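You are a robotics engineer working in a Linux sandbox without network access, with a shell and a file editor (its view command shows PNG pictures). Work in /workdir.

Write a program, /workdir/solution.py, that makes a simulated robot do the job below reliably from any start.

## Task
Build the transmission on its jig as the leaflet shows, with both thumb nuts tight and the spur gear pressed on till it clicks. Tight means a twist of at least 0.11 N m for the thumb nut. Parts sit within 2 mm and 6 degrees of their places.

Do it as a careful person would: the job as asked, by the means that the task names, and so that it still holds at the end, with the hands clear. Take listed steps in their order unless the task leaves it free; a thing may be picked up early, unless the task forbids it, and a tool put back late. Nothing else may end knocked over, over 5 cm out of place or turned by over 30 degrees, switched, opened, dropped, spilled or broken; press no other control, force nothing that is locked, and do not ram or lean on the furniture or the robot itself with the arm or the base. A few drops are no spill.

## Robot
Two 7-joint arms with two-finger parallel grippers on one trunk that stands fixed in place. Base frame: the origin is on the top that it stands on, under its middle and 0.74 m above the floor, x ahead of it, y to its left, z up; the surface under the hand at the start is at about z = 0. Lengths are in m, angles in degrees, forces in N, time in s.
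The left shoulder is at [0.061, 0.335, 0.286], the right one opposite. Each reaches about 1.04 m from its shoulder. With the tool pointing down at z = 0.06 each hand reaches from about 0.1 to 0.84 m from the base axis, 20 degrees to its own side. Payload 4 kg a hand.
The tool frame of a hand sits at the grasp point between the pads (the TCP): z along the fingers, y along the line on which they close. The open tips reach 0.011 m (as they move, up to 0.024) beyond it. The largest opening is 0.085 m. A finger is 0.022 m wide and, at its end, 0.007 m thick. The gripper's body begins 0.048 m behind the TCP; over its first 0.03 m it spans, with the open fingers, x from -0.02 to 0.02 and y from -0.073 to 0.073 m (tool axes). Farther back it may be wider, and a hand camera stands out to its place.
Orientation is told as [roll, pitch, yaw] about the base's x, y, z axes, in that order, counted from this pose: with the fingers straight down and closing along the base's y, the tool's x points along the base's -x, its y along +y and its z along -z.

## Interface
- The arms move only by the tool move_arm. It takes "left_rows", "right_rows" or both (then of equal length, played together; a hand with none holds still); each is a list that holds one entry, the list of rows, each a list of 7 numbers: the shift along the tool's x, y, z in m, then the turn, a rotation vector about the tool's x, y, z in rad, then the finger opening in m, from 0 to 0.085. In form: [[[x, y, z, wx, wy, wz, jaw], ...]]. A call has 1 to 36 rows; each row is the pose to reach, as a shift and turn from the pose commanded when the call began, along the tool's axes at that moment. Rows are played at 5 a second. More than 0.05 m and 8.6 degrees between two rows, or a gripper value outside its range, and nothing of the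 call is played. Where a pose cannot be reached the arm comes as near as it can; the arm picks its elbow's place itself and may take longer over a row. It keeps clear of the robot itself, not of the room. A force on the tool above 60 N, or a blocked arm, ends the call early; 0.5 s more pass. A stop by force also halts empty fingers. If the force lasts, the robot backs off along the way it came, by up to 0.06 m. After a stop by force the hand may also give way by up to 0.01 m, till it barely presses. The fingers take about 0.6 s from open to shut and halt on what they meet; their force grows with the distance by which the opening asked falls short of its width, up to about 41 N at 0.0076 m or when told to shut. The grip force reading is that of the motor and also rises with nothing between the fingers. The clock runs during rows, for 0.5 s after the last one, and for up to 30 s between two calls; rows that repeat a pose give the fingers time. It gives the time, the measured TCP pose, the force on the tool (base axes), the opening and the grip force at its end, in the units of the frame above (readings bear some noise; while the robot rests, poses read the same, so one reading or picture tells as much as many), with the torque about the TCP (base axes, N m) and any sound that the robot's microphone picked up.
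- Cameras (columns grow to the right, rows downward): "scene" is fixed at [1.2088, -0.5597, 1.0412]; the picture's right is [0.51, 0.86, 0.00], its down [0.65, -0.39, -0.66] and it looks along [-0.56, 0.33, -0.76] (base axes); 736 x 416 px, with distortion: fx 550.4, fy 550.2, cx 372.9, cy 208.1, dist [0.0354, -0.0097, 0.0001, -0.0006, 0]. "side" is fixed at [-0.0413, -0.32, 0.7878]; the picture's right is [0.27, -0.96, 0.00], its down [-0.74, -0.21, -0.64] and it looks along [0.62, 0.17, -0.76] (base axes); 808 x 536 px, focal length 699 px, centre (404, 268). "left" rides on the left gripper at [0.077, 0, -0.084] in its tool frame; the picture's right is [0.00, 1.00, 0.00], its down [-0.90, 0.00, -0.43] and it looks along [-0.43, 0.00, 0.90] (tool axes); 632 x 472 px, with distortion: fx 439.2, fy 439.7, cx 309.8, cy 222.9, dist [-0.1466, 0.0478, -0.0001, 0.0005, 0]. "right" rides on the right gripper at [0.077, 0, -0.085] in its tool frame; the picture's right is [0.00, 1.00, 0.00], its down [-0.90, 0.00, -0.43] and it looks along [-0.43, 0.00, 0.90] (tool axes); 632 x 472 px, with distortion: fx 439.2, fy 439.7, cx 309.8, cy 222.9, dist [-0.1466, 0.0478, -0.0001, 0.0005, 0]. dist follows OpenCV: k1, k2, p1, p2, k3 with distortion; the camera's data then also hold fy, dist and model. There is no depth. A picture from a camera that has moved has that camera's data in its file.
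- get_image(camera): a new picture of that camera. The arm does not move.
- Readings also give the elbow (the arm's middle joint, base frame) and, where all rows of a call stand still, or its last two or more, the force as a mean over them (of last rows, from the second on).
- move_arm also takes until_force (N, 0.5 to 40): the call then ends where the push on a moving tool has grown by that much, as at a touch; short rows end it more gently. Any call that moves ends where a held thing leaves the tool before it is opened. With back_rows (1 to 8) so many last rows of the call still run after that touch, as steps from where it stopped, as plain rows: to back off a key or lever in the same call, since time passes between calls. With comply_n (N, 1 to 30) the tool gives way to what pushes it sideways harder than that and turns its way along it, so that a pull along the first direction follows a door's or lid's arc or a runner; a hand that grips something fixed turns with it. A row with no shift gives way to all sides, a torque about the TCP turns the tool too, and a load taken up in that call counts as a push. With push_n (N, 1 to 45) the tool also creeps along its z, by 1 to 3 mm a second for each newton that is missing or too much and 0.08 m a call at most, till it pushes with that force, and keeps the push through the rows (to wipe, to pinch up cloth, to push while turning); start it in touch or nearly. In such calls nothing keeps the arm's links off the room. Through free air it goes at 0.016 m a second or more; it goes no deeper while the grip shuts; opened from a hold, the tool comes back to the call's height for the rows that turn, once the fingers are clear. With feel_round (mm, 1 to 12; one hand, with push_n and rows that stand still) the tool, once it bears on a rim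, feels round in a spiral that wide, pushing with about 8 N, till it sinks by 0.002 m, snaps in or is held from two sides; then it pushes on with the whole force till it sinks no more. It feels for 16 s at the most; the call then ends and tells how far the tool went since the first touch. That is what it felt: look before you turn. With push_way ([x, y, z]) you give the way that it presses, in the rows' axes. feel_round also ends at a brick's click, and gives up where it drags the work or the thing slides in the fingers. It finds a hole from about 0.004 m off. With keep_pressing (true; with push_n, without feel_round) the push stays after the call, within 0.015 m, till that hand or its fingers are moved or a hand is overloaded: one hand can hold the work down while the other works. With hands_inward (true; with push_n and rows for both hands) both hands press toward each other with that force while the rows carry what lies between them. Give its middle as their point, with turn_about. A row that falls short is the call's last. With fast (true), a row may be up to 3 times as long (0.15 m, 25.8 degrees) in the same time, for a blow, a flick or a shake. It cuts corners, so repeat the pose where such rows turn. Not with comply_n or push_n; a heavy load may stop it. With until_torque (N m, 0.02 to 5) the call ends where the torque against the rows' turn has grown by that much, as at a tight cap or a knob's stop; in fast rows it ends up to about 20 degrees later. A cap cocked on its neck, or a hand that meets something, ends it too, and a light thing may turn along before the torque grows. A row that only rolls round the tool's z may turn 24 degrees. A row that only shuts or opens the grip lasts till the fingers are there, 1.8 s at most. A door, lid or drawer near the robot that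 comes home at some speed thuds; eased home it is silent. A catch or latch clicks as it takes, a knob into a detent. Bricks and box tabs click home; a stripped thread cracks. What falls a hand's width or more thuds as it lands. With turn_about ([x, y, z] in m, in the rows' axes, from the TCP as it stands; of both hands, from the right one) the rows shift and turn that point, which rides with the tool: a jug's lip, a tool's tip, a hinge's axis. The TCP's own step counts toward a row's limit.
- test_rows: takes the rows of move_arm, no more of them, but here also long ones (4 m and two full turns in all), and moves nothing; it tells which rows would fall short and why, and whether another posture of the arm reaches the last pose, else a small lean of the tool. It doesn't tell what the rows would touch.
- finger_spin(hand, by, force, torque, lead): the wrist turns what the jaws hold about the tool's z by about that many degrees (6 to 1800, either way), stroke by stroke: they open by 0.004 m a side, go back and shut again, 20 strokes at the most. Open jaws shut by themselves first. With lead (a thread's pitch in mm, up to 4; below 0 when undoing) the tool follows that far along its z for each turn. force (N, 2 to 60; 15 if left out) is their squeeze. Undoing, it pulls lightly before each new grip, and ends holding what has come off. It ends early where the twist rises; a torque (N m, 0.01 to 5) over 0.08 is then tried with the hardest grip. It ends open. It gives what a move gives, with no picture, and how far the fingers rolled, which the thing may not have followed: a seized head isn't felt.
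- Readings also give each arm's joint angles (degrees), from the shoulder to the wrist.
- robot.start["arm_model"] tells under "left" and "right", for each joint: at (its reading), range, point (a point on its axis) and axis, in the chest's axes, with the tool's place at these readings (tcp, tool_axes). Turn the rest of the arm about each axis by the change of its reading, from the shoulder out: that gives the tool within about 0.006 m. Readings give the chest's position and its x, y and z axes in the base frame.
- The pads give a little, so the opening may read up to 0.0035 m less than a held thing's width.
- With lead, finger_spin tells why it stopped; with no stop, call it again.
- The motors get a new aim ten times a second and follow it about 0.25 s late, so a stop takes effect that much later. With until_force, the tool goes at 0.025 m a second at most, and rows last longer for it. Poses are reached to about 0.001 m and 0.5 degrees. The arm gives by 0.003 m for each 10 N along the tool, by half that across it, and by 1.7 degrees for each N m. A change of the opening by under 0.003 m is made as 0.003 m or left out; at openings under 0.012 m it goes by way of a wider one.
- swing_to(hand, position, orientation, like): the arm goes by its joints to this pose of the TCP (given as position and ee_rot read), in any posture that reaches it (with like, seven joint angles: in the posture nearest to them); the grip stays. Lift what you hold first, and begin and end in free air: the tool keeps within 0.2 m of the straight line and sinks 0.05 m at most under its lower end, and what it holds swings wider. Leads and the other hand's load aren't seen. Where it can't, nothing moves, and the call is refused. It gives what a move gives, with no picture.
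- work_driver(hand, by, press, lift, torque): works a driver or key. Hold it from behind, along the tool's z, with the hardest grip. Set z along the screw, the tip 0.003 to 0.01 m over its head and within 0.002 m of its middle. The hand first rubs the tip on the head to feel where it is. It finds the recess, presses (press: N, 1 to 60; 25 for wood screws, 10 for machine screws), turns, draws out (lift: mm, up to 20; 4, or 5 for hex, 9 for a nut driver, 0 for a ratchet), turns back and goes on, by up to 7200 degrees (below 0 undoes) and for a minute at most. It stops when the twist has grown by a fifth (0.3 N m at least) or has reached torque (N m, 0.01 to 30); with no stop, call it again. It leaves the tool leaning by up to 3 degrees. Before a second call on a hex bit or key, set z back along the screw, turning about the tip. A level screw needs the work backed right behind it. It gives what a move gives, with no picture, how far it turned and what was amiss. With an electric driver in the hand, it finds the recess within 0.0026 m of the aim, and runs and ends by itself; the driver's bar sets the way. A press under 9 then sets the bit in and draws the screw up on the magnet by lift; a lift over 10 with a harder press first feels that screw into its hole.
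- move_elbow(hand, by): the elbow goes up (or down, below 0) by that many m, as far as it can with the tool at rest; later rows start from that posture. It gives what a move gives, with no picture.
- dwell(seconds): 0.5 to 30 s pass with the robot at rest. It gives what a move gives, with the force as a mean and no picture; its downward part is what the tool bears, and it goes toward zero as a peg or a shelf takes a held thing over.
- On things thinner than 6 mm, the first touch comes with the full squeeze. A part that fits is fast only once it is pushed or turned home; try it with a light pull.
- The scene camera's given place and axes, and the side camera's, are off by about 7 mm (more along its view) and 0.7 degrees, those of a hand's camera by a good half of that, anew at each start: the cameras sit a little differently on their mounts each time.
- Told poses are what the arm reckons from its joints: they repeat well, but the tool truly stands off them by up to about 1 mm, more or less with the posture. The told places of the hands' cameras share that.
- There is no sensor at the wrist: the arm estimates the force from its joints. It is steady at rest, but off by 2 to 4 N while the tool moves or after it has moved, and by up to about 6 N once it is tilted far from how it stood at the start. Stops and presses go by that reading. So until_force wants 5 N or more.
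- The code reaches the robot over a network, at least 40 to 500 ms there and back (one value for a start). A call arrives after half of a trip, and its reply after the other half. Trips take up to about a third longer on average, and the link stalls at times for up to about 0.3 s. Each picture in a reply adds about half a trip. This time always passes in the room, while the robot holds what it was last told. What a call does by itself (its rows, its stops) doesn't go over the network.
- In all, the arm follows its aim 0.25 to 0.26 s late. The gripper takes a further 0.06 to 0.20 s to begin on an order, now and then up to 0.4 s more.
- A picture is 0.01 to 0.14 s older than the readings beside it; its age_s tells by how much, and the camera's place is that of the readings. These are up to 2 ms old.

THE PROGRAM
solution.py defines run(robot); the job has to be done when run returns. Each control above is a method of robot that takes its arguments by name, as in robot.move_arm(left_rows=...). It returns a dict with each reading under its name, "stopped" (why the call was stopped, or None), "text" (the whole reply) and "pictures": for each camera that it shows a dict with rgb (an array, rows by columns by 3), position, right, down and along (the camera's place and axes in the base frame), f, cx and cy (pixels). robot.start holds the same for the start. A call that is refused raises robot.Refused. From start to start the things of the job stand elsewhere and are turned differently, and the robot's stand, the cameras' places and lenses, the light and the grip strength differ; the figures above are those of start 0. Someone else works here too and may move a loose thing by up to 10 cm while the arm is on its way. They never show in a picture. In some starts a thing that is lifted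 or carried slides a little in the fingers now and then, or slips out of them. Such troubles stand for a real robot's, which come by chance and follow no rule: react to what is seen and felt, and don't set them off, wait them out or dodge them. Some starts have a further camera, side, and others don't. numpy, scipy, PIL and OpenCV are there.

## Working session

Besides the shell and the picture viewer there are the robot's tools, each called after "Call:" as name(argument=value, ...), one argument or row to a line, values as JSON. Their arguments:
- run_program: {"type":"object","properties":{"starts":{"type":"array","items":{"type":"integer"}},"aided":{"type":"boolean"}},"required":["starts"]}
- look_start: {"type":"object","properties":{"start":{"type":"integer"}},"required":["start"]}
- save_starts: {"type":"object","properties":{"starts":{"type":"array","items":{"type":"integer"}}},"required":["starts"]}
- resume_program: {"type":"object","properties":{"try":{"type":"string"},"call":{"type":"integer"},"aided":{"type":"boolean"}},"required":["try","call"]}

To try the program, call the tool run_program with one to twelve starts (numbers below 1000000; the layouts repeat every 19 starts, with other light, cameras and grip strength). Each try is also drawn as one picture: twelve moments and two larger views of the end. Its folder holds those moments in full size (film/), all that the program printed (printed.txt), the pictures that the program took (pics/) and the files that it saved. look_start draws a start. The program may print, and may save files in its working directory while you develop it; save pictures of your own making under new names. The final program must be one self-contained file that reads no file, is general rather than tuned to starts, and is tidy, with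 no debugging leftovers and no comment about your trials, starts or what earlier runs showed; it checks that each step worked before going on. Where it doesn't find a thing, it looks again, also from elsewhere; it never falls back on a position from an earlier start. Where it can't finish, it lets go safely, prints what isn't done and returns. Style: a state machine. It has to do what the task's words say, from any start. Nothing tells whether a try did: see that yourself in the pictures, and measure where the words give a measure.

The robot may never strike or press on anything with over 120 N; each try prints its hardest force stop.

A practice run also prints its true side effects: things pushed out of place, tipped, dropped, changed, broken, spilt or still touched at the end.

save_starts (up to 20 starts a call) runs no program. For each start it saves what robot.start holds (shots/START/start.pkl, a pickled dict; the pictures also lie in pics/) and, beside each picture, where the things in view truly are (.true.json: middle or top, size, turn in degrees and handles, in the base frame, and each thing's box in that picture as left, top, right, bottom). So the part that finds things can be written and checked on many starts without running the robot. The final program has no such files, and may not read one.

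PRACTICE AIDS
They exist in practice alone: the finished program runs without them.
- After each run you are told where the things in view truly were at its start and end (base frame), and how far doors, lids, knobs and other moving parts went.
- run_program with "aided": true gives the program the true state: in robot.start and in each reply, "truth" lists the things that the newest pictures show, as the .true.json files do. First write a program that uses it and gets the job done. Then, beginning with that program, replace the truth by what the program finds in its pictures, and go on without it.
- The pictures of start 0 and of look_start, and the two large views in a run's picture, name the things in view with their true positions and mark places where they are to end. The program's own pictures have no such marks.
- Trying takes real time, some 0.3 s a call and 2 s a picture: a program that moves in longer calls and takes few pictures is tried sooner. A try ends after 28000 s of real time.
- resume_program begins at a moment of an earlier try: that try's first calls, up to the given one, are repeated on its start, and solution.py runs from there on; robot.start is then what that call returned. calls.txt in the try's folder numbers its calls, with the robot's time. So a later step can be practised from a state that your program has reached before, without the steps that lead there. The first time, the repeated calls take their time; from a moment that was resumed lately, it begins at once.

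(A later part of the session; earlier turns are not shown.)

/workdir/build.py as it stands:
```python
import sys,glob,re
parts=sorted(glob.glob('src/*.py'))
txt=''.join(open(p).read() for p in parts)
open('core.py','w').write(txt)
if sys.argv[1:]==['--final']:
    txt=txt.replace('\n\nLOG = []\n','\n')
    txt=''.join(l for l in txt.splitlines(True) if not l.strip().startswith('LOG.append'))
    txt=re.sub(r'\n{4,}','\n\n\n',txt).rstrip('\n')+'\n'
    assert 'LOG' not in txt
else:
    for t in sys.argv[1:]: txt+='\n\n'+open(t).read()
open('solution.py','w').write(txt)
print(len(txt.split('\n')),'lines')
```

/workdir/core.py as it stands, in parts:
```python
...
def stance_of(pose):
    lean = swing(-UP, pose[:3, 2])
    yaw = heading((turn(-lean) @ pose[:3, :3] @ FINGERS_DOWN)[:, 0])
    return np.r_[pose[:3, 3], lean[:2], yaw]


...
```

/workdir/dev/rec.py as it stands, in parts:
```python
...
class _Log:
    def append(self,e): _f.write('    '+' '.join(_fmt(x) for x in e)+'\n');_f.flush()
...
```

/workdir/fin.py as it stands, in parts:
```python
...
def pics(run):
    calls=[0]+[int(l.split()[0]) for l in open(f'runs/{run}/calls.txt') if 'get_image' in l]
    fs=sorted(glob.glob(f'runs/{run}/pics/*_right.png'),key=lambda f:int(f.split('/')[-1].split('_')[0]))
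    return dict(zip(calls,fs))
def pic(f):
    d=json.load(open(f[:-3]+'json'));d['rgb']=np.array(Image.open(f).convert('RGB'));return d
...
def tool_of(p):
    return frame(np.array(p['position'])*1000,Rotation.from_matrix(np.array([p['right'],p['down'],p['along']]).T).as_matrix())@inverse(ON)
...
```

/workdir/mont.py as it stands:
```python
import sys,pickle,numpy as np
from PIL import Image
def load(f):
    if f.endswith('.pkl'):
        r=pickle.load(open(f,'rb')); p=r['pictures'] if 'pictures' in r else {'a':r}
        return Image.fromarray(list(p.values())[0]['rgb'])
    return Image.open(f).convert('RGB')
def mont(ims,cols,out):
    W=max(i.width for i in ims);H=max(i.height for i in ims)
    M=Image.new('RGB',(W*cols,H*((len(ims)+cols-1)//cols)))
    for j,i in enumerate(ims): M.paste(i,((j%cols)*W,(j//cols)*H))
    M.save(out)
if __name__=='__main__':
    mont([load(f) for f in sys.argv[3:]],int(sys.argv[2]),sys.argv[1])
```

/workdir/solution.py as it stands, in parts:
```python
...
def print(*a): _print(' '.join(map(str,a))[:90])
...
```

```bash
cd /workdir; cp -r src /tmp/src_v10; python3 build.py --final; cp solution.py /tmp/final_v10.py; python3 - <<'E'
import ast,re,collections
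s=open('/workdir/solution.py').read();t=ast.parse(s)
names=collections.Counter(re.findall(r'[A-Za-z_]\w*',s))
defs=[n.name for n in ast.walk(t) if isinstance(n,(ast.FunctionDef,ast.ClassDef))]+[n.id for n in ast.walk(t) if isinstance(n,ast.Name) and isinstance(n.ctx,ast.Store)]
print([d for d in set(defs) if names[d]<2],max(map(len,s.split('\n'))),'open(' in s,'pickle' in s,'truth' in s)
E
```

```text
1814 lines
[] 120 False False False
```

Call:
run_program(
  starts=[136,137,138,139,140,141,142],
)

```text
start 136: the program ran to its end; ended at 1237 s after 660 calls; force stops 0; side effects: none; picture: runs/048_start136/film.png
truly, at the start (base frame, m): differential gear middle [0.306, -0.108, 0.029], turned -79.0 degrees; idler gear middle [0.47, -0.18, 0.02], turned -110.0 degrees; top shaft middle [0.705, -0.053, 0.03], turned -78.0 degrees; large ball bearing middle [0.402, 0.124, 0.004], turned -30.0 degrees; large ball bearing middle [0.553, 0.047, 0.004], turned 72.0 degrees; gear cover middle [0.671, -0.247, 0.01], turned -55.0 degrees; thumb nut middle [0.617, -0.144, 0.007], turned -142.0 degrees; thumb nut middle [0.72, -0.081, 0.007], turned 92.0 degrees; spur gear middle [0.889, -0.079, 0.008], turned -157.0 degrees; leaflet middle [0.668, 0.187, 0.133], turned -2.0 degrees; gear block middle [0.4, -0.025, 0.011], turned 0.0 degrees
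truly, at the end (base frame, m): differential gear middle [0.564, -0.07, 0.05], turned 42.0 degrees; idler gear middle [0.605, -0.07, 0.046], turned -109.0 degrees; top shaft middle [0.63, -0.07, 0.056], turned -79.0 degrees; large ball bearing middle [0.564, -0.07, 0.062], turned 119.0 degrees; large ball bearing middle [0.564, -0.07, 0.033], turned 163.0 degrees; gear cover middle [0.59, -0.069, 0.054], turned 0.0 degrees; thumb nut middle [0.594, -0.032, 0.065], turned 93.0 degrees; thumb nut middle [0.594, -0.108, 0.065], turned 60.0 degrees; spur gear middle [0.63, -0.07, 0.08], turned -178.0 degrees; leaflet middle [0.668, 0.187, 0.133], turned -2.0 degrees; gear block middle [0.4, -0.025, 0.011], turned 0.0 degrees
differential gear: not in the fingers, which read 0.0 mm
differential gear: stopped in row 5 (right hand): the held thing left the tool
spur gear: stopped in row 8 (right hand): the held thing left the tool
The transmission is built.

start 137: the program ran to its end; ended at 1340 s after 673 calls; force stops 0; side effects: none; picture: runs/048_start137/film.png
truly, at the start (base frame, m): differential gear middle [0.358, 0.019, 0.025], turned 108.0 degrees; idler gear middle [0.624, 0.047, 0.02], turned 15.0 degrees; top shaft middle [0.442, -0.128, 0.03], turned -6.0 degrees; large ball bearing middle [0.264, -0.216, 0.004], turned -25.0 degrees; large ball bearing middle [0.325, -0.19, 0.004], turned 77.0 degrees; gear cover middle [0.701, -0.058, 0.01], turned 87.0 degrees; thumb nut middle [0.568, 0.031, 0.007], turned 66.0 degrees; thumb nut middle [0.608, -0.19, 0.007], turned -129.0 degrees; spur gear middle [0.813, 0.133, 0.008], turned 3.0 degrees; leaflet middle [0.496, 0.231, 0.133], turned -2.0 degrees; gear block middle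 [0.296, -0.052, 0.011], turned 2.0 degrees
truly, at the end (base frame, m): differential gear middle [0.514, -0.07, 0.05], turned 172.0 degrees; idler gear middle [0.555, -0.07, 0.046], turned 15.0 degrees; top shaft middle [0.58, -0.07, 0.056], turned -5.0 degrees; large ball bearing middle [0.514, -0.07, 0.062], turned -30.0 degrees; large ball bearing middle [0.514, -0.07, 0.033], turned 62.0 degrees; gear cover middle [0.54, -0.069, 0.054], turned 0.0 degrees; thumb nut middle [0.544, -0.108, 0.065], turned 14.0 degrees; thumb nut middle [0.544, -0.032, 0.065], turned -153.0 degrees; spur gear middle [0.58, -0.07, 0.08], turned -14.0 degrees; leaflet middle [0.496, 0.231, 0.133], turned -2.0 degrees; gear block middle [0.296, -0.052, 0.011], turned 2.0 degrees
upper bearing: stopped in row 4 (right hand): the held thing left the tool
upper bearing: stopped in row 11 (right hand): the held thing left the tool
upper bearing: stopped in row 7 (right hand): the held thing left the tool
The transmission is built.

start 138: the program ran to its end; ended at 912 s after 491 calls; force stops 0; side effects: none; picture: runs/048_start138/film.png
truly, at the start (base frame, m): differential gear middle [0.173, -0.061, 0.029], turned 76.0 degrees; idler gear middle [0.243, 0.047, 0.02], turned -56.0 degrees; top shaft middle [0.712, 0.03, 0.03], turned -175.0 degrees; large ball bearing middle [0.613, 0.029, 0.004], turned 96.0 degrees; large ball bearing middle [0.589, -0.17, 0.004], turned 29.0 degrees; gear cover middle [0.792, -0.06, 0.01], turned -176.0 degrees; thumb nut middle [0.68, -0.16, 0.007], turned -160.0 degrees; thumb nut middle [0.679, -0.041, 0.007], turned 12.0 degrees; spur gear middle [0.862, 0.044, 0.008], turned 66.0 degrees; leaflet middle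 [0.533, 0.217, 0.133], turned -5.0 degrees; gear block middle [0.35, -0.025, 0.011], turned 0.0 degrees
truly, at the end (base frame, m): differential gear middle [0.514, -0.07, 0.05], turned 76.0 degrees; idler gear middle [0.555, -0.07, 0.046], turned -56.0 degrees; top shaft middle [0.58, -0.07, 0.056], turned -172.0 degrees; large ball bearing middle [0.514, -0.07, 0.033], turned -159.0 degrees; large ball bearing middle [0.515, -0.07, 0.062], turned 29.0 degrees; gear cover middle [0.54, -0.07, 0.054], turned 0.0 degrees; thumb nut middle [0.544, -0.108, 0.065], turned 165.0 degrees; thumb nut middle [0.544, -0.032, 0.065], turned -12.0 degrees; spur gear middle [0.58, -0.07, 0.08], turned 48.0 degrees; gear block middle [0.35, -0.025, 0.011], turned 0.0 degrees; leaflet middle [0.533, 0.217, 0.133], turned -5.0 degrees
The transmission is built.

start 139: the program ran to its end; ended at 1179 s after 698 calls; force stops 0; side effects: none; picture: runs/048_start139/film.png
truly, at the start (base frame, m): differential gear middle [0.222, -0.018, 0.025], turned 88.0 degrees; idler gear middle [0.417, -0.298, 0.02], turned -49.0 degrees; top shaft middle [0.709, 0.007, 0.03], turned -19.0 degrees; large ball bearing middle [0.299, -0.209, 0.004], turned 111.0 degrees; large ball bearing middle [0.66, -0.05, 0.004], turned 179.0 degrees; gear cover middle [0.746, -0.196, 0.01], turned -13.0 degrees; thumb nut middle [0.444, -0.267, 0.007], turned 116.0 degrees; thumb nut middle [0.563, 0.059, 0.007], turned -124.0 degrees; spur gear middle [0.854, 0.015, 0.008], turned 109.0 degrees; leaflet middle [0.564, 0.236, 0.133], turned 13.0 degrees; gear block middle [0.318, 0.031, 0.011], turned -4.0 degrees
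truly, at the end (base frame, m): differential gear middle [0.514, -0.07, 0.05], turned 91.0 degrees; idler gear middle [0.555, -0.07, 0.046], turned -49.0 degrees; top shaft middle [0.58, -0.07, 0.056], turned -19.0 degrees; large ball bearing middle [0.514, -0.069, 0.062], turned 110.0 degrees; large ball bearing middle [0.514, -0.07, 0.033], turned 23.0 degrees; gear cover middle [0.539, -0.07, 0.054], turned 0.0 degrees; thumb nut middle [0.544, -0.108, 0.065], turned 82.0 degrees; thumb nut middle [0.544, -0.032, 0.065], turned -146.0 degrees; spur gear middle [0.58, -0.07, 0.08], turned 111.0 degrees; leaflet middle [0.564, 0.236, 0.133], turned 13.0 degrees; gear block middle [0.317, 0.032, 0.011], turned -3.0 degrees
lower bearing: stopped in row 4 (right hand): the held thing left the tool
differential gear: stopped in row 5 (right hand): the held thing left the tool
differential gear: not in the fingers, which read 1.9 mm
The transmission is built.

start 140: the program ran to its end; ended at 972 s after 428 calls; force stops 0; side effects: none; picture: runs/048_start140/film.png
truly, at the start (base frame, m): differential gear middle [0.307, -0.197, 0.029], turned 105.0 degrees; idler gear middle [0.379, -0.138, 0.02], turned -45.0 degrees; top shaft middle [0.303, -0.108, 0.03], turned 2.0 degrees; large ball bearing middle [0.628, -0.18, 0.004], turned -125.0 degrees; large ball bearing middle [0.685, -0.054, 0.004], turned -60.0 degrees; gear cover middle [0.762, -0.225, 0.01], turned -10.0 degrees; thumb nut middle [0.467, 0.017, 0.007], turned -97.0 degrees; thumb nut middle [0.4, -0.111, 0.007], turned -163.0 degrees; spur gear middle [0.501, -0.208, 0.008], turned 23.0 degrees; leaflet middle [0.59, 0.192, 0.133], turned -2.0 degrees; gear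 block middle [0.35, -0.025, 0.011], turned 0.0 degrees
truly, at the end (base frame, m): differential gear middle [0.514, -0.07, 0.05], turned 105.0 degrees; idler gear middle [0.555, -0.07, 0.046], turned -44.0 degrees; top shaft middle [0.58, -0.07, 0.056], turned 2.0 degrees; large ball bearing middle [0.514, -0.07, 0.033], turned -19.0 degrees; large ball bearing middle [0.515, -0.07, 0.062], turned -60.0 degrees; gear cover middle [0.54, -0.07, 0.054], turned 0.0 degrees; thumb nut middle [0.544, -0.032, 0.065], turned -122.0 degrees; thumb nut middle [0.544, -0.108, 0.065], turned 161.0 degrees; spur gear middle [0.58, -0.07, 0.08], turned 22.0 degrees; leaflet middle [0.59, 0.192, 0.133], turned -2.0 degrees; gear block middle [0.35, -0.025, 0.011], turned 0.0 degrees
The transmission is built.

start 141: the program ran to its end; ended at 927 s after 487 calls; force stops 0; side effects: none; picture: runs/048_start141/film.png
truly, at the start (base frame, m): differential gear middle [0.407, -0.167, 0.029], turned -1.0 degrees; idler gear middle [0.288, 0.024, 0.015], turned 57.0 degrees; top shaft middle [0.391, -0.086, 0.03], turned -159.0 degrees; large ball bearing middle [0.393, -0.263, 0.004], turned -173.0 degrees; large ball bearing middle [0.336, -0.215, 0.004], turned -113.0 degrees; gear cover middle [0.567, -0.237, 0.01], turned -174.0 degrees; thumb nut middle [0.4, 0.083, 0.007], turned 151.0 degrees; thumb nut middle [0.485, 0.034, 0.007], turned -147.0 degrees; spur gear middle [0.869, -0.031, 0.008], turned -2.0 degrees; leaflet middle [0.535, 0.226, 0.133], turned -3.0 degrees; gear block middle [0.35, -0.025, 0.011], turned 0.0 degrees
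truly, at the end (base frame, m): differential gear middle [0.514, -0.07, 0.05], turned 0.0 degrees; idler gear middle [0.555, -0.07, 0.046], turned 140.0 degrees; top shaft middle [0.58, -0.07, 0.056], turned -159.0 degrees; large ball bearing middle [0.514, -0.07, 0.033], turned 142.0 degrees; large ball bearing middle [0.514, -0.069, 0.062], turned -113.0 degrees; gear cover middle [0.54, -0.07, 0.054], turned 0.0 degrees; thumb nut middle [0.544, -0.032, 0.065], turned 129.0 degrees; thumb nut middle [0.544, -0.108, 0.065], turned 180.0 degrees; spur gear middle [0.58, -0.07, 0.08], turned -4.0 degrees; gear block middle [0.35, -0.025, 0.011], turned 0.0 degrees; leaflet middle [0.535, 0.226, 0.133], turned -3.0 degrees
The transmission is built.

start 142: the program ran to its end; ended at 941 s after 473 calls; force stops 0; side effects: none; picture: runs/048_start142/film.png
truly, at the start (base frame, m): differential gear middle [0.4, -0.271, 0.029], turned 0.0 degrees; idler gear middle [0.263, -0.157, 0.02], turned -99.0 degrees; top shaft middle [0.516, -0.168, 0.03], turned 109.0 degrees; large ball bearing middle [0.578, -0.189, 0.004], turned -34.0 degrees; large ball bearing middle [0.293, 0.091, 0.004], turned -16.0 degrees; gear cover middle [0.695, -0.179, 0.01], turned 152.0 degrees; thumb nut middle [0.589, 0.0, 0.007], turned 156.0 degrees; thumb nut middle [0.485, -0.151, 0.007], turned 32.0 degrees; spur gear middle [0.869, -0.047, 0.008], turned -180.0 degrees; gear block middle [0.35, -0.025, 0.011], turned 0.0 degrees; leaflet middle [0.646, 0.183, 0.133], turned 3.0 degrees
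truly, at the end (base frame, m): differential gear middle [0.514, -0.07, 0.05], turned 0.0 degrees; idler gear middle [0.555, -0.07, 0.046], turned -102.0 degrees; top shaft middle [0.58, -0.07, 0.056], turned 109.0 degrees; large ball bearing middle [0.514, -0.07, 0.033], turned 26.0 degrees; large ball bearing middle [0.515, -0.07, 0.062], turned -16.0 degrees; gear cover middle [0.54, -0.07, 0.054], turned 0.0 degrees; thumb nut middle [0.544, -0.108, 0.065], turned -148.0 degrees; thumb nut middle [0.544, -0.032, 0.065], turned -49.0 degrees; spur gear middle [0.58, -0.07, 0.08], turned 165.0 degrees; leaflet middle [0.646, 0.183, 0.133], turned 3.0 degrees; gear block middle [0.35, -0.025, 0.011], turned 0.0 degrees
The transmission is built.
```

```bash
cd /workdir; python3 - <<'E'
from fin import *
from mont import *
np.set_printoptions(precision=1,suppress=True)
m=pics('048_start137');ims=[]
for c,f in m.items():
    t=tool_of(pic(f))
    if t[2,3]<45 and c>300:
        print(c,stance_of(t));ims.append(load(f).crop((160,170,460,400)))
mont(ims[:6],6,'v/pk.png')
E
```

```text
309 [ 567.5   31.2   27.5    0.2    0.2 -164.9]
365 [ 260.8 -216.6   26.7   -2.5    9.7 -165.1]
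430 [ 294.5 -213.9   26.5    0.1    0.1  176. ]
495 [ 450.1 -110.5   26.5    0.1    0.    -4.4]
561 [526.8  18.1  27.3   0.1   0.2 120.8]
611 [ 804.7  130.6   33.2    9.2  -33.7 -165.2]
632 [ 687.3   -3.4   30.8    0.1   -0.  -179.5]
```

View /workdir/v/pk.png

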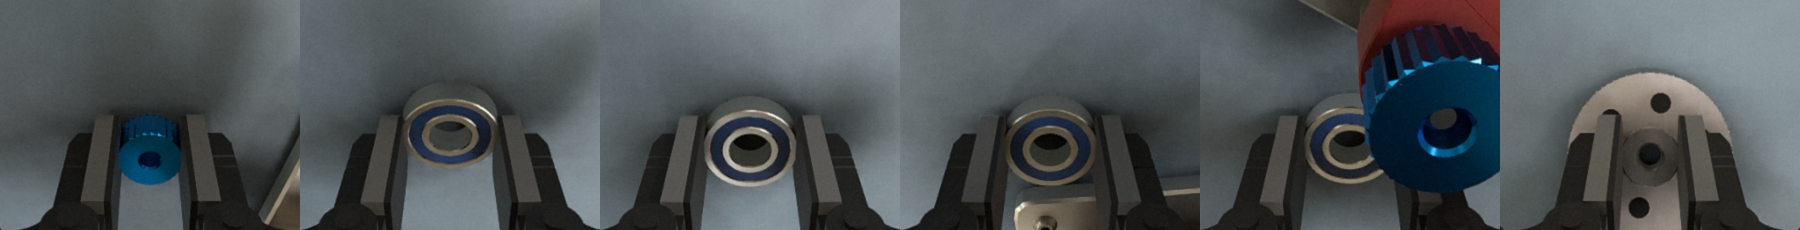

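Call:
run_program(
  starts=[143,144,145,146,147,148],
)

```text
start 143: the program ran to its end; ended at 928 s after 489 calls; force stops 1, the hardest at 62 N; side effects: none; picture: runs/049_start143/film.png
truly, at the start (base frame, m): differential gear middle [0.496, -0.213, 0.029], turned 36.0 degrees; idler gear middle [0.485, 0.039, 0.02], turned 27.0 degrees; top shaft middle [0.519, -0.139, 0.03], turned -24.0 degrees; large ball bearing middle [0.216, -0.007, 0.004], turned -176.0 degrees; large ball bearing middle [0.348, -0.132, 0.004], turned -77.0 degrees; gear cover middle [0.892, -0.103, 0.01], turned -34.0 degrees; thumb nut middle [0.674, 0.068, 0.007], turned -108.0 degrees; thumb nut middle [0.741, 0.067, 0.007], turned -22.0 degrees; spur gear middle [0.718, -0.071, 0.008], turned -47.0 degrees; leaflet middle [0.59, 0.234, 0.133], turned 0.0 degrees; gear block middle [0.35, -0.025, 0.011], turned 0.0 degrees
truly, at the end (base frame, m): differential gear middle [0.514, -0.07, 0.05], turned 37.0 degrees; idler gear middle [0.555, -0.07, 0.046], turned 28.0 degrees; top shaft middle [0.58, -0.07, 0.056], turned -35.0 degrees; large ball bearing middle [0.514, -0.07, 0.062], turned -175.0 degrees; large ball bearing middle [0.514, -0.07, 0.033], turned 13.0 degrees; gear cover middle [0.539, -0.07, 0.054], turned 0.0 degrees; thumb nut middle [0.544, -0.032, 0.065], turned -138.0 degrees; thumb nut middle [0.544, -0.108, 0.065], turned -61.0 degrees; spur gear middle [0.58, -0.07, 0.08], turned -47.0 degrees; gear block middle [0.35, -0.025, 0.011], turned 0.0 degrees; leaflet middle [0.59, 0.234, 0.133], turned 0.0 degrees
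The transmission is built.

start 144: the program ran to its end; ended at 844 s after 470 calls; force stops 0; side effects: none; picture: runs/049_start144/film.png
truly, at the start (base frame, m): differential gear middle [0.205, -0.218, 0.029], turned -97.0 degrees; idler gear middle [0.323, -0.172, 0.02], turned -68.0 degrees; top shaft middle [0.487, 0.059, 0.03], turned 60.0 degrees; large ball bearing middle [0.306, -0.114, 0.004], turned 61.0 degrees; large ball bearing middle [0.404, -0.192, 0.004], turned 71.0 degrees; gear cover middle [0.682, -0.025, 0.01], turned 31.0 degrees; thumb nut middle [0.404, -0.117, 0.007], turned -22.0 degrees; thumb nut middle [0.799, 0.002, 0.007], turned -128.0 degrees; spur gear middle [0.531, -0.199, 0.008], turned 50.0 degrees; leaflet middle [0.518, 0.198, 0.133], turned 3.0 degrees; gear block middle [0.3, -0.025, 0.011], turned 0.0 degrees
truly, at the end (base frame, m): differential gear middle [0.465, -0.07, 0.05], turned -128.0 degrees; idler gear middle [0.505, -0.07, 0.046], turned -68.0 degrees; top shaft middle [0.53, -0.07, 0.056], turned 60.0 degrees; large ball bearing middle [0.465, -0.07, 0.062], turned 61.0 degrees; large ball bearing middle [0.465, -0.07, 0.033], turned 176.0 degrees; gear cover middle [0.49, -0.07, 0.054], turned 0.0 degrees; thumb nut middle [0.494, -0.032, 0.065], turned -46.0 degrees; thumb nut middle [0.494, -0.108, 0.065], turned -165.0 degrees; spur gear middle [0.53, -0.07, 0.08], turned 49.0 degrees; leaflet middle [0.518, 0.198, 0.133], turned 3.0 degrees; gear block middle [0.3, -0.025, 0.011], turned 0.0 degrees
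The transmission is built.

start 145: the program ran to its end; ended at 933 s after 463 calls; force stops 1, the hardest at 60 N; side effects: none; picture: runs/049_start145/film.png
truly, at the start (base frame, m): differential gear middle [0.239, -0.093, 0.029], turned 6.0 degrees; idler gear middle [0.361, -0.098, 0.02], turned -75.0 degrees; top shaft middle [0.32, 0.047, 0.03], turned -55.0 degrees; large ball bearing middle [0.549, -0.179, 0.004], turned 173.0 degrees; large ball bearing middle [0.553, 0.047, 0.004], turned 97.0 degrees; gear cover middle [0.705, -0.162, 0.01], turned -89.0 degrees; thumb nut middle [0.409, 0.075, 0.007], turned 92.0 degrees; thumb nut middle [0.782, 0.041, 0.007], turned -102.0 degrees; spur gear middle [0.705, 0.02, 0.008], turned -151.0 degrees; leaflet middle [0.471, 0.217, 0.133], turned 6.0 degrees; gear block middle [0.365, -0.003, 0.011], turned -7.0 degrees
truly, at the end (base frame, m): differential gear middle [0.514, -0.07, 0.05], turned 7.0 degrees; idler gear middle [0.555, -0.07, 0.046], turned -75.0 degrees; top shaft middle [0.58, -0.07, 0.056], turned -55.0 degrees; large ball bearing middle [0.514, -0.07, 0.033], turned -82.0 degrees; large ball bearing middle [0.514, -0.07, 0.062], turned 98.0 degrees; gear cover middle [0.54, -0.07, 0.054], turned 0.0 degrees; thumb nut middle [0.544, -0.032, 0.065], turned 72.0 degrees; thumb nut middle [0.544, -0.108, 0.065], turned -149.0 degrees; spur gear middle [0.58, -0.07, 0.08], turned -152.0 degrees; gear block middle [0.365, -0.003, 0.011], turned -7.0 degrees; leaflet middle [0.471, 0.217, 0.133], turned 6.0 degrees
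The transmission is built.

start 146: the program ran to its end; ended at 1093 s after 616 calls; force stops 1, the hardest at 60 N; side effects: none; picture: runs/049_start146/film.png
truly, at the start (base frame, m): differential gear middle [0.38, -0.116, 0.029], turned 85.0 degrees; idler gear middle [0.481, -0.193, 0.02], turned -40.0 degrees; top shaft middle [0.623, 0.017, 0.03], turned -154.0 degrees; large ball bearing middle [0.487, 0.003, 0.004], turned 137.0 degrees; large ball bearing middle [0.453, -0.115, 0.004], turned 33.0 degrees; gear cover middle [0.779, -0.12, 0.01], turned -116.0 degrees; thumb nut middle [0.657, -0.185, 0.007], turned -1.0 degrees; thumb nut middle [0.394, 0.087, 0.007], turned 18.0 degrees; spur gear middle [0.706, 0.01, 0.008], turned 85.0 degrees; leaflet middle [0.673, 0.203, 0.133], turned 9.0 degrees; gear block middle [0.35, -0.025, 0.011], turned 0.0 degrees
truly, at the end (base frame, m): differential gear middle [0.515, -0.07, 0.051], turned 83.0 degrees; idler gear middle [0.555, -0.07, 0.046], turned -40.0 degrees; top shaft middle [0.58, -0.07, 0.056], turned -153.0 degrees; large ball bearing middle [0.514, -0.07, 0.034], turned 84.0 degrees; large ball bearing middle [0.515, -0.07, 0.062], turned 33.0 degrees; gear cover middle [0.54, -0.07, 0.054], turned 0.0 degrees; thumb nut middle [0.544, -0.032, 0.065], turned -23.0 degrees; thumb nut middle [0.544, -0.108, 0.065], turned 161.0 degrees; spur gear middle [0.58, -0.07, 0.08], turned 84.0 degrees; gear block middle [0.35, -0.025, 0.011], turned 0.0 degrees; leaflet middle [0.673, 0.203, 0.133], turned 9.0 degrees
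lower bearing: not in the fingers, which read 0.0 mm
second thumb nut: the part is not in sight
The transmission is built.

start 147: the program ran to its end; ended at 1021 s after 495 calls; force stops 0; side effects: none; picture: runs/049_start147/film.png
truly, at the start (base frame, m): differential gear middle [0.188, 0.001, 0.029], turned -9.0 degrees; idler gear middle [0.293, -0.164, 0.02], turned 27.0 degrees; top shaft middle [0.528, -0.021, 0.038], turned -41.0 degrees; large ball bearing middle [0.397, 0.048, 0.004], turned 16.0 degrees; large ball bearing middle [0.456, -0.148, 0.004], turned -132.0 degrees; gear cover middle [0.663, -0.234, 0.01], turned -50.0 degrees; thumb nut middle [0.556, 0.043, 0.007], turned -165.0 degrees; thumb nut middle [0.81, -0.02, 0.007], turned 138.0 degrees; spur gear middle [0.798, -0.206, 0.008], turned -80.0 degrees; leaflet middle [0.61, 0.221, 0.133], turned 6.0 degrees; gear block middle [0.35, -0.025, 0.011], turned 0.0 degrees
truly, at the end (base frame, m): differential gear middle [0.514, -0.07, 0.05], turned -9.0 degrees; idler gear middle [0.555, -0.07, 0.046], turned 22.0 degrees; top shaft middle [0.58, -0.07, 0.056], turned 19.0 degrees; large ball bearing middle [0.514, -0.07, 0.062], turned 75.0 degrees; large ball bearing middle [0.514, -0.07, 0.033], turned 153.0 degrees; gear cover middle [0.54, -0.07, 0.054], turned 0.0 degrees; thumb nut middle [0.544, -0.032, 0.065], turned 157.0 degrees; thumb nut middle [0.544, -0.108, 0.065], turned 101.0 degrees; spur gear middle [0.58, -0.07, 0.08], turned -79.0 degrees; gear block middle [0.35, -0.025, 0.011], turned 0.0 degrees; leaflet middle [0.61, 0.221, 0.133], turned 6.0 degrees
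The transmission is built.

start 148: the program ran to its end; ended at 1756 s after 835 calls; force stops 1, the hardest at 60 N; side effects: none; picture: runs/049_start148/film.png
truly, at the start (base frame, m): differential gear middle [0.494, -0.241, 0.029], turned 61.0 degrees; idler gear middle [0.54, 0.05, 0.02], turned -71.0 degrees; top shaft middle [0.45, 0.025, 0.03], turned -5.0 degrees; large ball bearing middle [0.593, 0.019, 0.004], turned 153.0 degrees; large ball bearing middle [0.522, 0.044, 0.004], turned 11.0 degrees; gear cover middle [0.68, -0.206, 0.01], turned 121.0 degrees; thumb nut middle [0.408, 0.053, 0.007], turned 54.0 degrees; thumb nut middle [0.755, -0.016, 0.007], turned 15.0 degrees; spur gear middle [0.766, 0.062, 0.008], turned 71.0 degrees; leaflet middle [0.497, 0.195, 0.133], turned 4.0 degrees; gear block middle [0.3, -0.025, 0.011], turned 0.0 degrees
truly, at the end (base frame, m): differential gear middle [0.464, -0.07, 0.05], turned 58.0 degrees; idler gear middle [0.505, -0.07, 0.046], turned -71.0 degrees; top shaft middle [0.53, -0.07, 0.056], turned -10.0 degrees; large ball bearing middle [0.464, -0.07, 0.033], turned -102.0 degrees; large ball bearing middle [0.465, -0.07, 0.062], turned -33.0 degrees; gear cover middle [0.49, -0.07, 0.054], turned 0.0 degrees; thumb nut middle [0.494, -0.032, 0.065], turned 32.0 degrees; thumb nut middle [0.494, -0.108, 0.065], turned -34.0 degrees; spur gear middle [0.53, -0.07, 0.08], turned 55.0 degrees; leaflet middle [0.497, 0.195, 0.133], turned 4.0 degrees; gear block middle [0.3, -0.025, 0.011], turned 0.0 degrees
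differential gear: the part is not where it was
upper bearing: stopped in row 9 (right hand): the held thing left the tool
upper bearing: no way to grasp the part
upper bearing: no way to grasp the part
upper bearing: no way to grasp the part
The transmission is built.
```

```bash
cd /workdir; cmp solution.py /tmp/final_v10.py && cmp solution.py runs/049_start148/solution.py && echo "solution.py = tested final"; grep -n move_elbow runs/049_start148/calls.txt | tr '\n' ';'; ls runs/049_start148/film
```

```text
solution.py = tested final
100:100 168.7 s move_elbow;318:318 664.1 s move_elbow;395:395 951.0 s move_elbow;430:430 1004.6 s move_elbow;501:501 1154.2 s move_elbow;553:553 1247.3 s move_elbow;628:628 1406.8 s move_elbow;00_0s.png
01_46s.png
02_93s.png
03_147s.png
04_214s.png
05_329s.png
06_451s.png
07_822s.png
08_1001s.png
09_1244s.png
10_1462s.png
11_1756s.png
```

View /workdir/runs/049_start148/film.png

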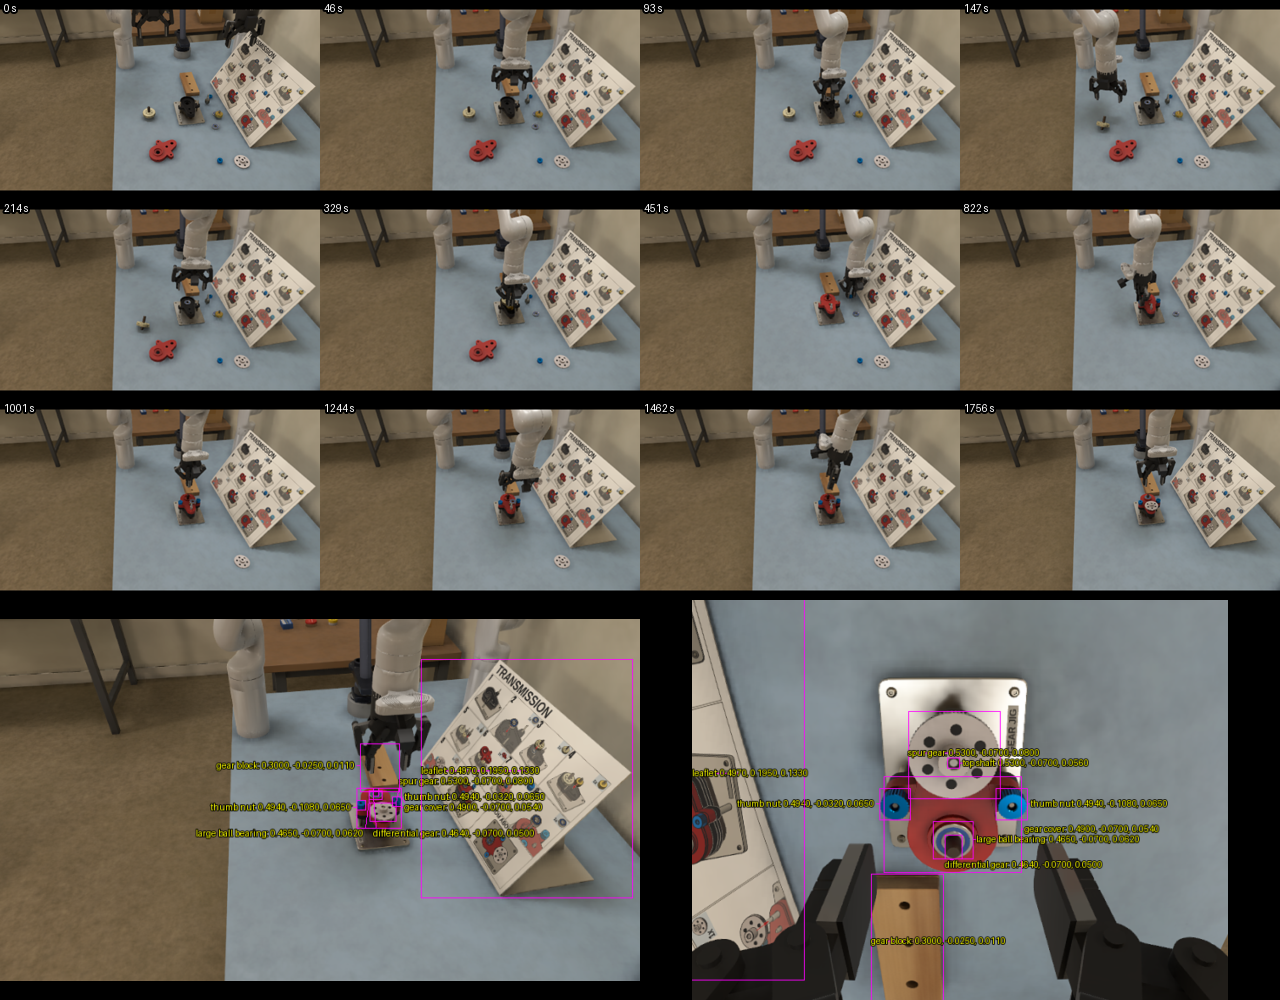

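```bash
cd /workdir; python3 - <<'E'
from fin import *
from mont import *
m=pics('048_start137') if 0 else pics('049_start148');cs=list(m)
print([c for c in cs if 420<c<790])
sel=[]
for e in (501,553,628):
    b=[c for c in cs if c<e][-2:];sel+=b
print(sel)
mont([load(m[c]) for c in sel],3,'v/pk.png')
E
```

```text
[424, 435, 439, 443, 447, 451, 455, 459, 463, 467, 471, 476, 480, 484, 488, 493, 498, 505, 509, 513, 517, 521, 525, 529, 533, 537, 541, 546, 550, 558, 562, 566, 570, 574, 578, 582, 586, 590, 594, 599, 603, 607, 611, 615, 620, 625, 632, 636, 640, 644, 648, 652, 656, 660, 664, 668, 673, 677, 681, 685, 689, 694, 699, 704, 709, 724, 729, 735, 770, 774, 779]
[493, 498, 546, 550, 620, 625]
```

View /workdir/v/pk.png

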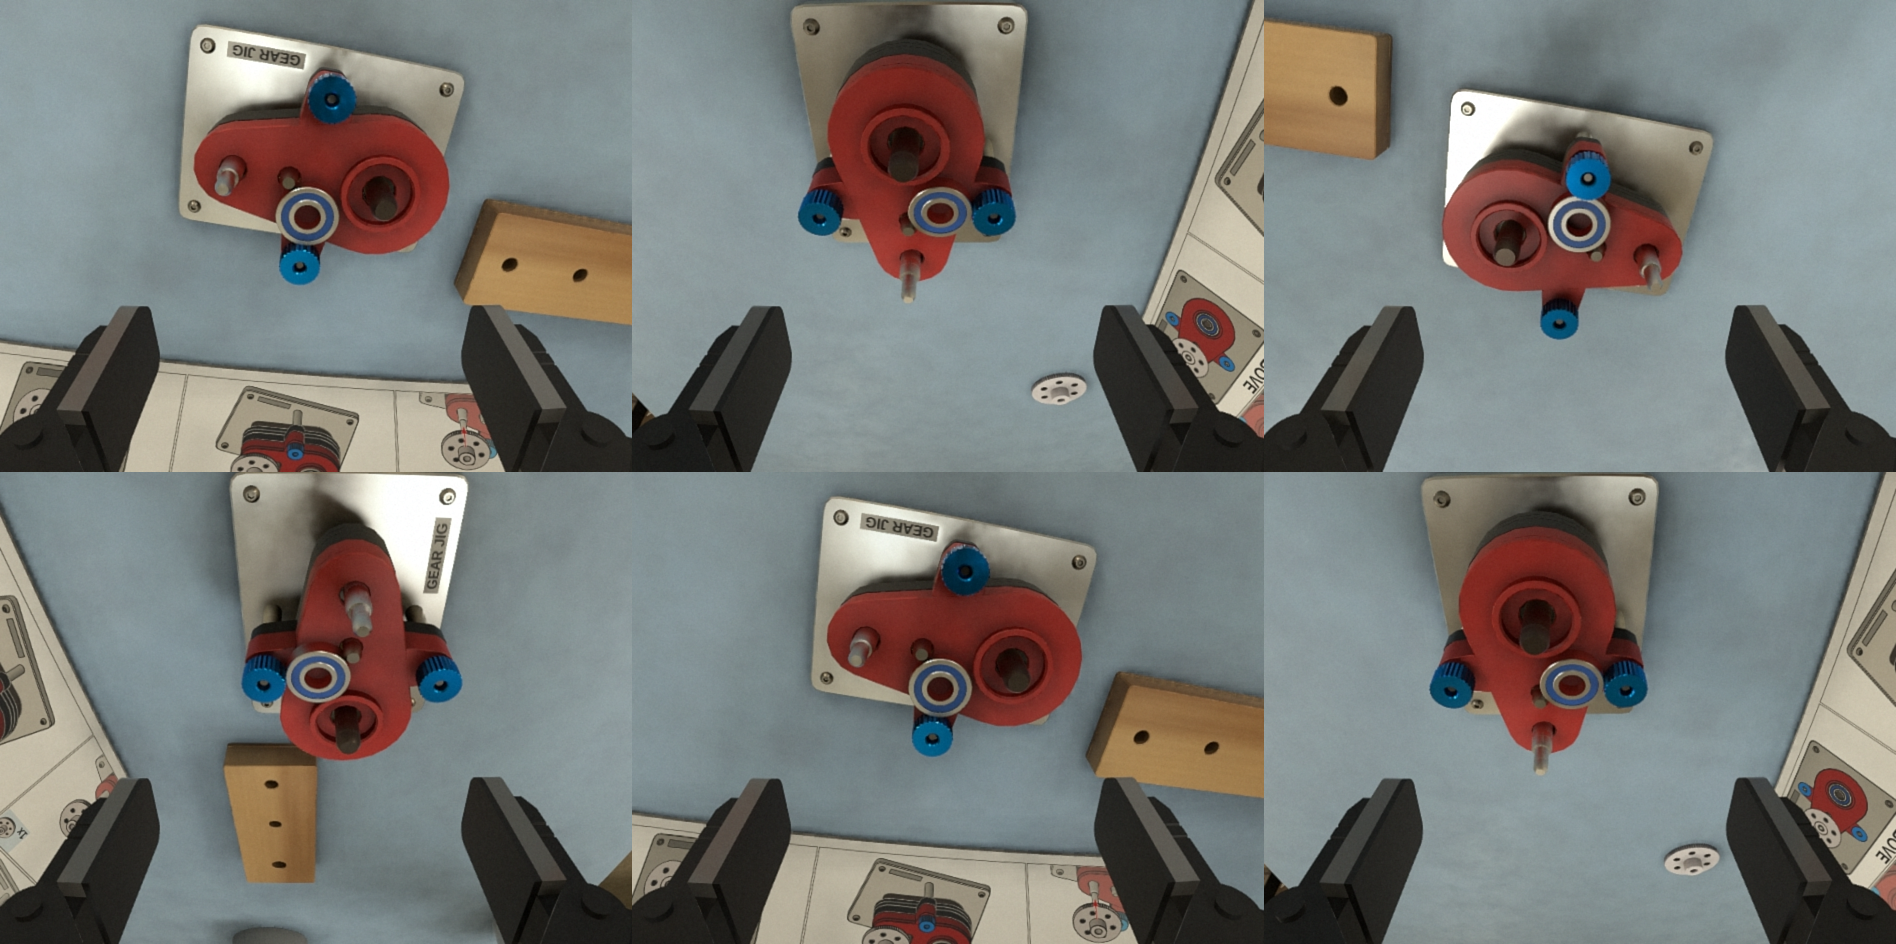

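Call:
run_program(
  starts=[149,150,151,152,153,154],
)

```text
start 149: the program ran to its end; ended at 939 s after 529 calls; force stops 0; side effects: none; picture: runs/050_start149/film.png
truly, at the start (base frame, m): differential gear middle [0.409, -0.2, 0.029], turned 177.0 degrees; idler gear middle [0.281, -0.089, 0.02], turned 154.0 degrees; top shaft middle [0.545, -0.186, 0.03], turned 126.0 degrees; large ball bearing middle [0.508, 0.047, 0.004], turned 44.0 degrees; large ball bearing middle [0.412, -0.099, 0.004], turned -154.0 degrees; gear cover middle [0.719, -0.094, 0.01], turned -14.0 degrees; thumb nut middle [0.433, 0.052, 0.007], turned 2.0 degrees; thumb nut middle [0.56, 0.049, 0.007], turned -20.0 degrees; spur gear middle [0.906, -0.03, 0.008], turned -155.0 degrees; leaflet middle [0.565, 0.204, 0.133], turned 4.0 degrees; gear block middle [0.35, -0.025, 0.011], turned 0.0 degrees
truly, at the end (base frame, m): differential gear middle [0.514, -0.07, 0.05], turned 29.0 degrees; idler gear middle [0.555, -0.07, 0.046], turned 153.0 degrees; top shaft middle [0.58, -0.07, 0.056], turned 126.0 degrees; large ball bearing middle [0.515, -0.07, 0.062], turned 44.0 degrees; large ball bearing middle [0.514, -0.07, 0.033], turned -48.0 degrees; gear cover middle [0.54, -0.07, 0.054], turned 0.0 degrees; thumb nut middle [0.544, -0.032, 0.065], turned -20.0 degrees; thumb nut middle [0.544, -0.108, 0.065], turned -54.0 degrees; spur gear middle [0.58, -0.07, 0.08], turned -155.0 degrees; leaflet middle [0.565, 0.204, 0.133], turned 4.0 degrees; gear block middle [0.35, -0.025, 0.011], turned 0.0 degrees
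differential gear: the part is not where it was
The transmission is built.

start 150: the program ran to its end; ended at 948 s after 522 calls; force stops 0; side effects: none; picture: runs/050_start150/film.png
truly, at the start (base frame, m): differential gear middle [0.213, 0.018, 0.029], turned -25.0 degrees; idler gear middle [0.519, -0.15, 0.015], turned 163.0 degrees; top shaft middle [0.432, -0.167, 0.03], turned 153.0 degrees; large ball bearing middle [0.408, -0.107, 0.004], turned -42.0 degrees; large ball bearing middle [0.402, -0.216, 0.004], turned -101.0 degrees; gear cover middle [0.75, -0.096, 0.01], turned -130.0 degrees; thumb nut middle [0.523, -0.181, 0.007], turned -2.0 degrees; thumb nut middle [0.758, 0.046, 0.007], turned -70.0 degrees; spur gear middle [0.664, 0.061, 0.008], turned -22.0 degrees; leaflet middle [0.463, 0.227, 0.133], turned -4.0 degrees; gear block middle [0.35, -0.025, 0.011], turned 0.0 degrees
truly, at the end (base frame, m): differential gear middle [0.515, -0.07, 0.05], turned -25.0 degrees; idler gear middle [0.555, -0.07, 0.046], turned -117.0 degrees; top shaft middle [0.58, -0.07, 0.056], turned 153.0 degrees; large ball bearing middle [0.515, -0.07, 0.033], turned 154.0 degrees; large ball bearing middle [0.515, -0.07, 0.062], turned -101.0 degrees; gear cover middle [0.54, -0.07, 0.054], turned 0.0 degrees; thumb nut middle [0.544, -0.032, 0.065], turned -23.0 degrees; thumb nut middle [0.544, -0.108, 0.065], turned -110.0 degrees; spur gear middle [0.58, -0.07, 0.08], turned -17.0 degrees; gear block middle [0.35, -0.025, 0.011], turned 0.0 degrees; leaflet middle [0.463, 0.227, 0.133], turned -4.0 degrees
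The transmission is built.

start 151: the program ran to its end; ended at 923 s after 445 calls; force stops 0; side effects: none; picture: runs/050_start151/film.png
truly, at the start (base frame, m): differential gear middle [0.396, -0.2, 0.029], turned -115.0 degrees; idler gear middle [0.509, 0.019, 0.02], turned 3.0 degrees; top shaft middle [0.574, 0.033, 0.03], turned -30.0 degrees; large ball bearing middle [0.223, 0.024, 0.004], turned -62.0 degrees; large ball bearing middle [0.324, -0.123, 0.004], turned -132.0 degrees; gear cover middle [0.713, -0.037, 0.01], turned 14.0 degrees; thumb nut middle [0.883, -0.056, 0.007], turned 111.0 degrees; thumb nut middle [0.609, -0.261, 0.007], turned 81.0 degrees; spur gear middle [0.754, -0.174, 0.008], turned 154.0 degrees; leaflet middle [0.57, 0.202, 0.133], turned -12.0 degrees; gear block middle [0.35, -0.025, 0.011], turned 0.0 degrees
truly, at the end (base frame, m): differential gear middle [0.515, -0.07, 0.05], turned -115.0 degrees; idler gear middle [0.555, -0.07, 0.046], turned 4.0 degrees; top shaft middle [0.58, -0.07, 0.056], turned -35.0 degrees; large ball bearing middle [0.515, -0.07, 0.062], turned -62.0 degrees; large ball bearing middle [0.514, -0.07, 0.033], turned -42.0 degrees; gear cover middle [0.54, -0.07, 0.054], turned 0.0 degrees; thumb nut middle [0.544, -0.108, 0.065], turned 70.0 degrees; thumb nut middle [0.544, -0.032, 0.065], turned 56.0 degrees; spur gear middle [0.58, -0.07, 0.08], turned 154.0 degrees; leaflet middle [0.57, 0.202, 0.133], turned -12.0 degrees; gear block middle [0.35, -0.025, 0.011], turned 0.0 degrees
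The transmission is built.

start 152: the program ran to its end; ended at 1067 s after 595 calls; force stops 0; side effects: none; picture: runs/050_start152/film.png
truly, at the start (base frame, m): differential gear middle [0.257, -0.115, 0.025], turned 147.0 degrees; idler gear middle [0.556, -0.009, 0.02], turned 82.0 degrees; top shaft middle [0.456, -0.184, 0.03], turned 122.0 degrees; large ball bearing middle [0.394, -0.229, 0.004], turned -127.0 degrees; large ball bearing middle [0.502, 0.031, 0.004], turned -173.0 degrees; gear cover middle [0.683, -0.243, 0.01], turned -118.0 degrees; thumb nut middle [0.537, -0.234, 0.007], turned -145.0 degrees; thumb nut middle [0.569, 0.052, 0.007], turned -69.0 degrees; spur gear middle [0.755, -0.041, 0.008], turned -138.0 degrees; leaflet middle [0.561, 0.236, 0.133], turned -6.0 degrees; gear block middle [0.341, -0.025, 0.011], turned 25.0 degrees
truly, at the end (base frame, m): differential gear middle [0.514, -0.07, 0.05], turned 100.0 degrees; idler gear middle [0.555, -0.07, 0.046], turned 22.0 degrees; top shaft middle [0.58, -0.07, 0.056], turned 123.0 degrees; large ball bearing middle [0.514, -0.07, 0.033], turned -142.0 degrees; large ball bearing middle [0.514, -0.069, 0.062], turned -174.0 degrees; gear cover middle [0.54, -0.069, 0.054], turned 0.0 degrees; thumb nut middle [0.544, -0.108, 0.065], turned 179.0 degrees; thumb nut middle [0.544, -0.032, 0.065], turned -93.0 degrees; spur gear middle [0.58, -0.07, 0.08], turned -158.0 degrees; gear block middle [0.341, -0.025, 0.011], turned 25.0 degrees; leaflet middle [0.561, 0.236, 0.133], turned -6.0 degrees
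cover: not in the fingers, which read 55.5 mm
spur gear: not in the fingers, which read 0.0 mm
The transmission is built.

start 153: the program ran to its end; ended at 932 s after 452 calls; force stops 0; side effects: none; picture: runs/050_start153/film.png
truly, at the start (base frame, m): differential gear middle [0.437, -0.116, 0.029], turned -24.0 degrees; idler gear middle [0.369, -0.206, 0.02], turned -132.0 degrees; top shaft middle [0.447, 0.038, 0.03], turned -103.0 degrees; large ball bearing middle [0.732, -0.114, 0.004], turned -68.0 degrees; large ball bearing middle [0.393, 0.065, 0.004], turned 151.0 degrees; gear cover middle [0.527, -0.237, 0.01], turned -29.0 degrees; thumb nut middle [0.615, 0.025, 0.007], turned -145.0 degrees; thumb nut middle [0.514, 0.03, 0.007], turned 144.0 degrees; spur gear middle [0.821, -0.161, 0.008], turned -8.0 degrees; leaflet middle [0.451, 0.217, 0.133], turned 5.0 degrees; gear block middle [0.35, -0.025, 0.011], turned 0.0 degrees
truly, at the end (base frame, m): differential gear middle [0.514, -0.07, 0.05], turned -24.0 degrees; idler gear middle [0.555, -0.07, 0.046], turned -132.0 degrees; top shaft middle [0.58, -0.07, 0.056], turned -103.0 degrees; large ball bearing middle [0.514, -0.07, 0.062], turned -68.0 degrees; large ball bearing middle [0.514, -0.07, 0.033], turned -134.0 degrees; gear cover middle [0.54, -0.07, 0.054], turned 0.0 degrees; thumb nut middle [0.544, -0.032, 0.065], turned -169.0 degrees; thumb nut middle [0.544, -0.108, 0.065], turned 106.0 degrees; spur gear middle [0.58, -0.07, 0.08], turned -8.0 degrees; gear block middle [0.35, -0.025, 0.011], turned 0.0 degrees; leaflet middle [0.451, 0.217, 0.133], turned 5.0 degrees
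The transmission is built.

start 154: the program ran to its end; ended at 1057 s after 547 calls; force stops 0; side effects: none; picture: runs/050_start154/film.png
truly, at the start (base frame, m): differential gear middle [0.337, -0.13, 0.029], turned 31.0 degrees; idler gear middle [0.438, -0.184, 0.02], turned -161.0 degrees; top shaft middle [0.242, -0.079, 0.03], turned -154.0 degrees; large ball bearing middle [0.501, 0.038, 0.004], turned 102.0 degrees; large ball bearing middle [0.554, 0.083, 0.004], turned -79.0 degrees; gear cover middle [0.772, -0.148, 0.01], turned -41.0 degrees; thumb nut middle [0.582, -0.197, 0.007], turned 18.0 degrees; thumb nut middle [0.651, -0.057, 0.007], turned 130.0 degrees; spur gear middle [0.856, 0.092, 0.008], turned -45.0 degrees; gear block middle [0.35, -0.025, 0.011], turned 0.0 degrees; leaflet middle [0.573, 0.232, 0.133], turned -1.0 degrees
truly, at the end (base frame, m): differential gear middle [0.515, -0.07, 0.05], turned 31.0 degrees; idler gear middle [0.555, -0.07, 0.046], turned -161.0 degrees; top shaft middle [0.58, -0.07, 0.056], turned -147.0 degrees; large ball bearing middle [0.514, -0.07, 0.033], turned 87.0 degrees; large ball bearing middle [0.515, -0.07, 0.062], turned -77.0 degrees; gear cover middle [0.54, -0.07, 0.054], turned 0.0 degrees; thumb nut middle [0.544, -0.032, 0.065], turned -20.0 degrees; thumb nut middle [0.544, -0.108, 0.065], turned 94.0 degrees; spur gear middle [0.58, -0.07, 0.08], turned -75.0 degrees; gear block middle [0.35, -0.025, 0.011], turned 0.0 degrees; leaflet middle [0.573, 0.232, 0.133], turned -1.0 degrees
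cover: stopped in row 6 (right hand): the held thing left the tool
The transmission is built.
```

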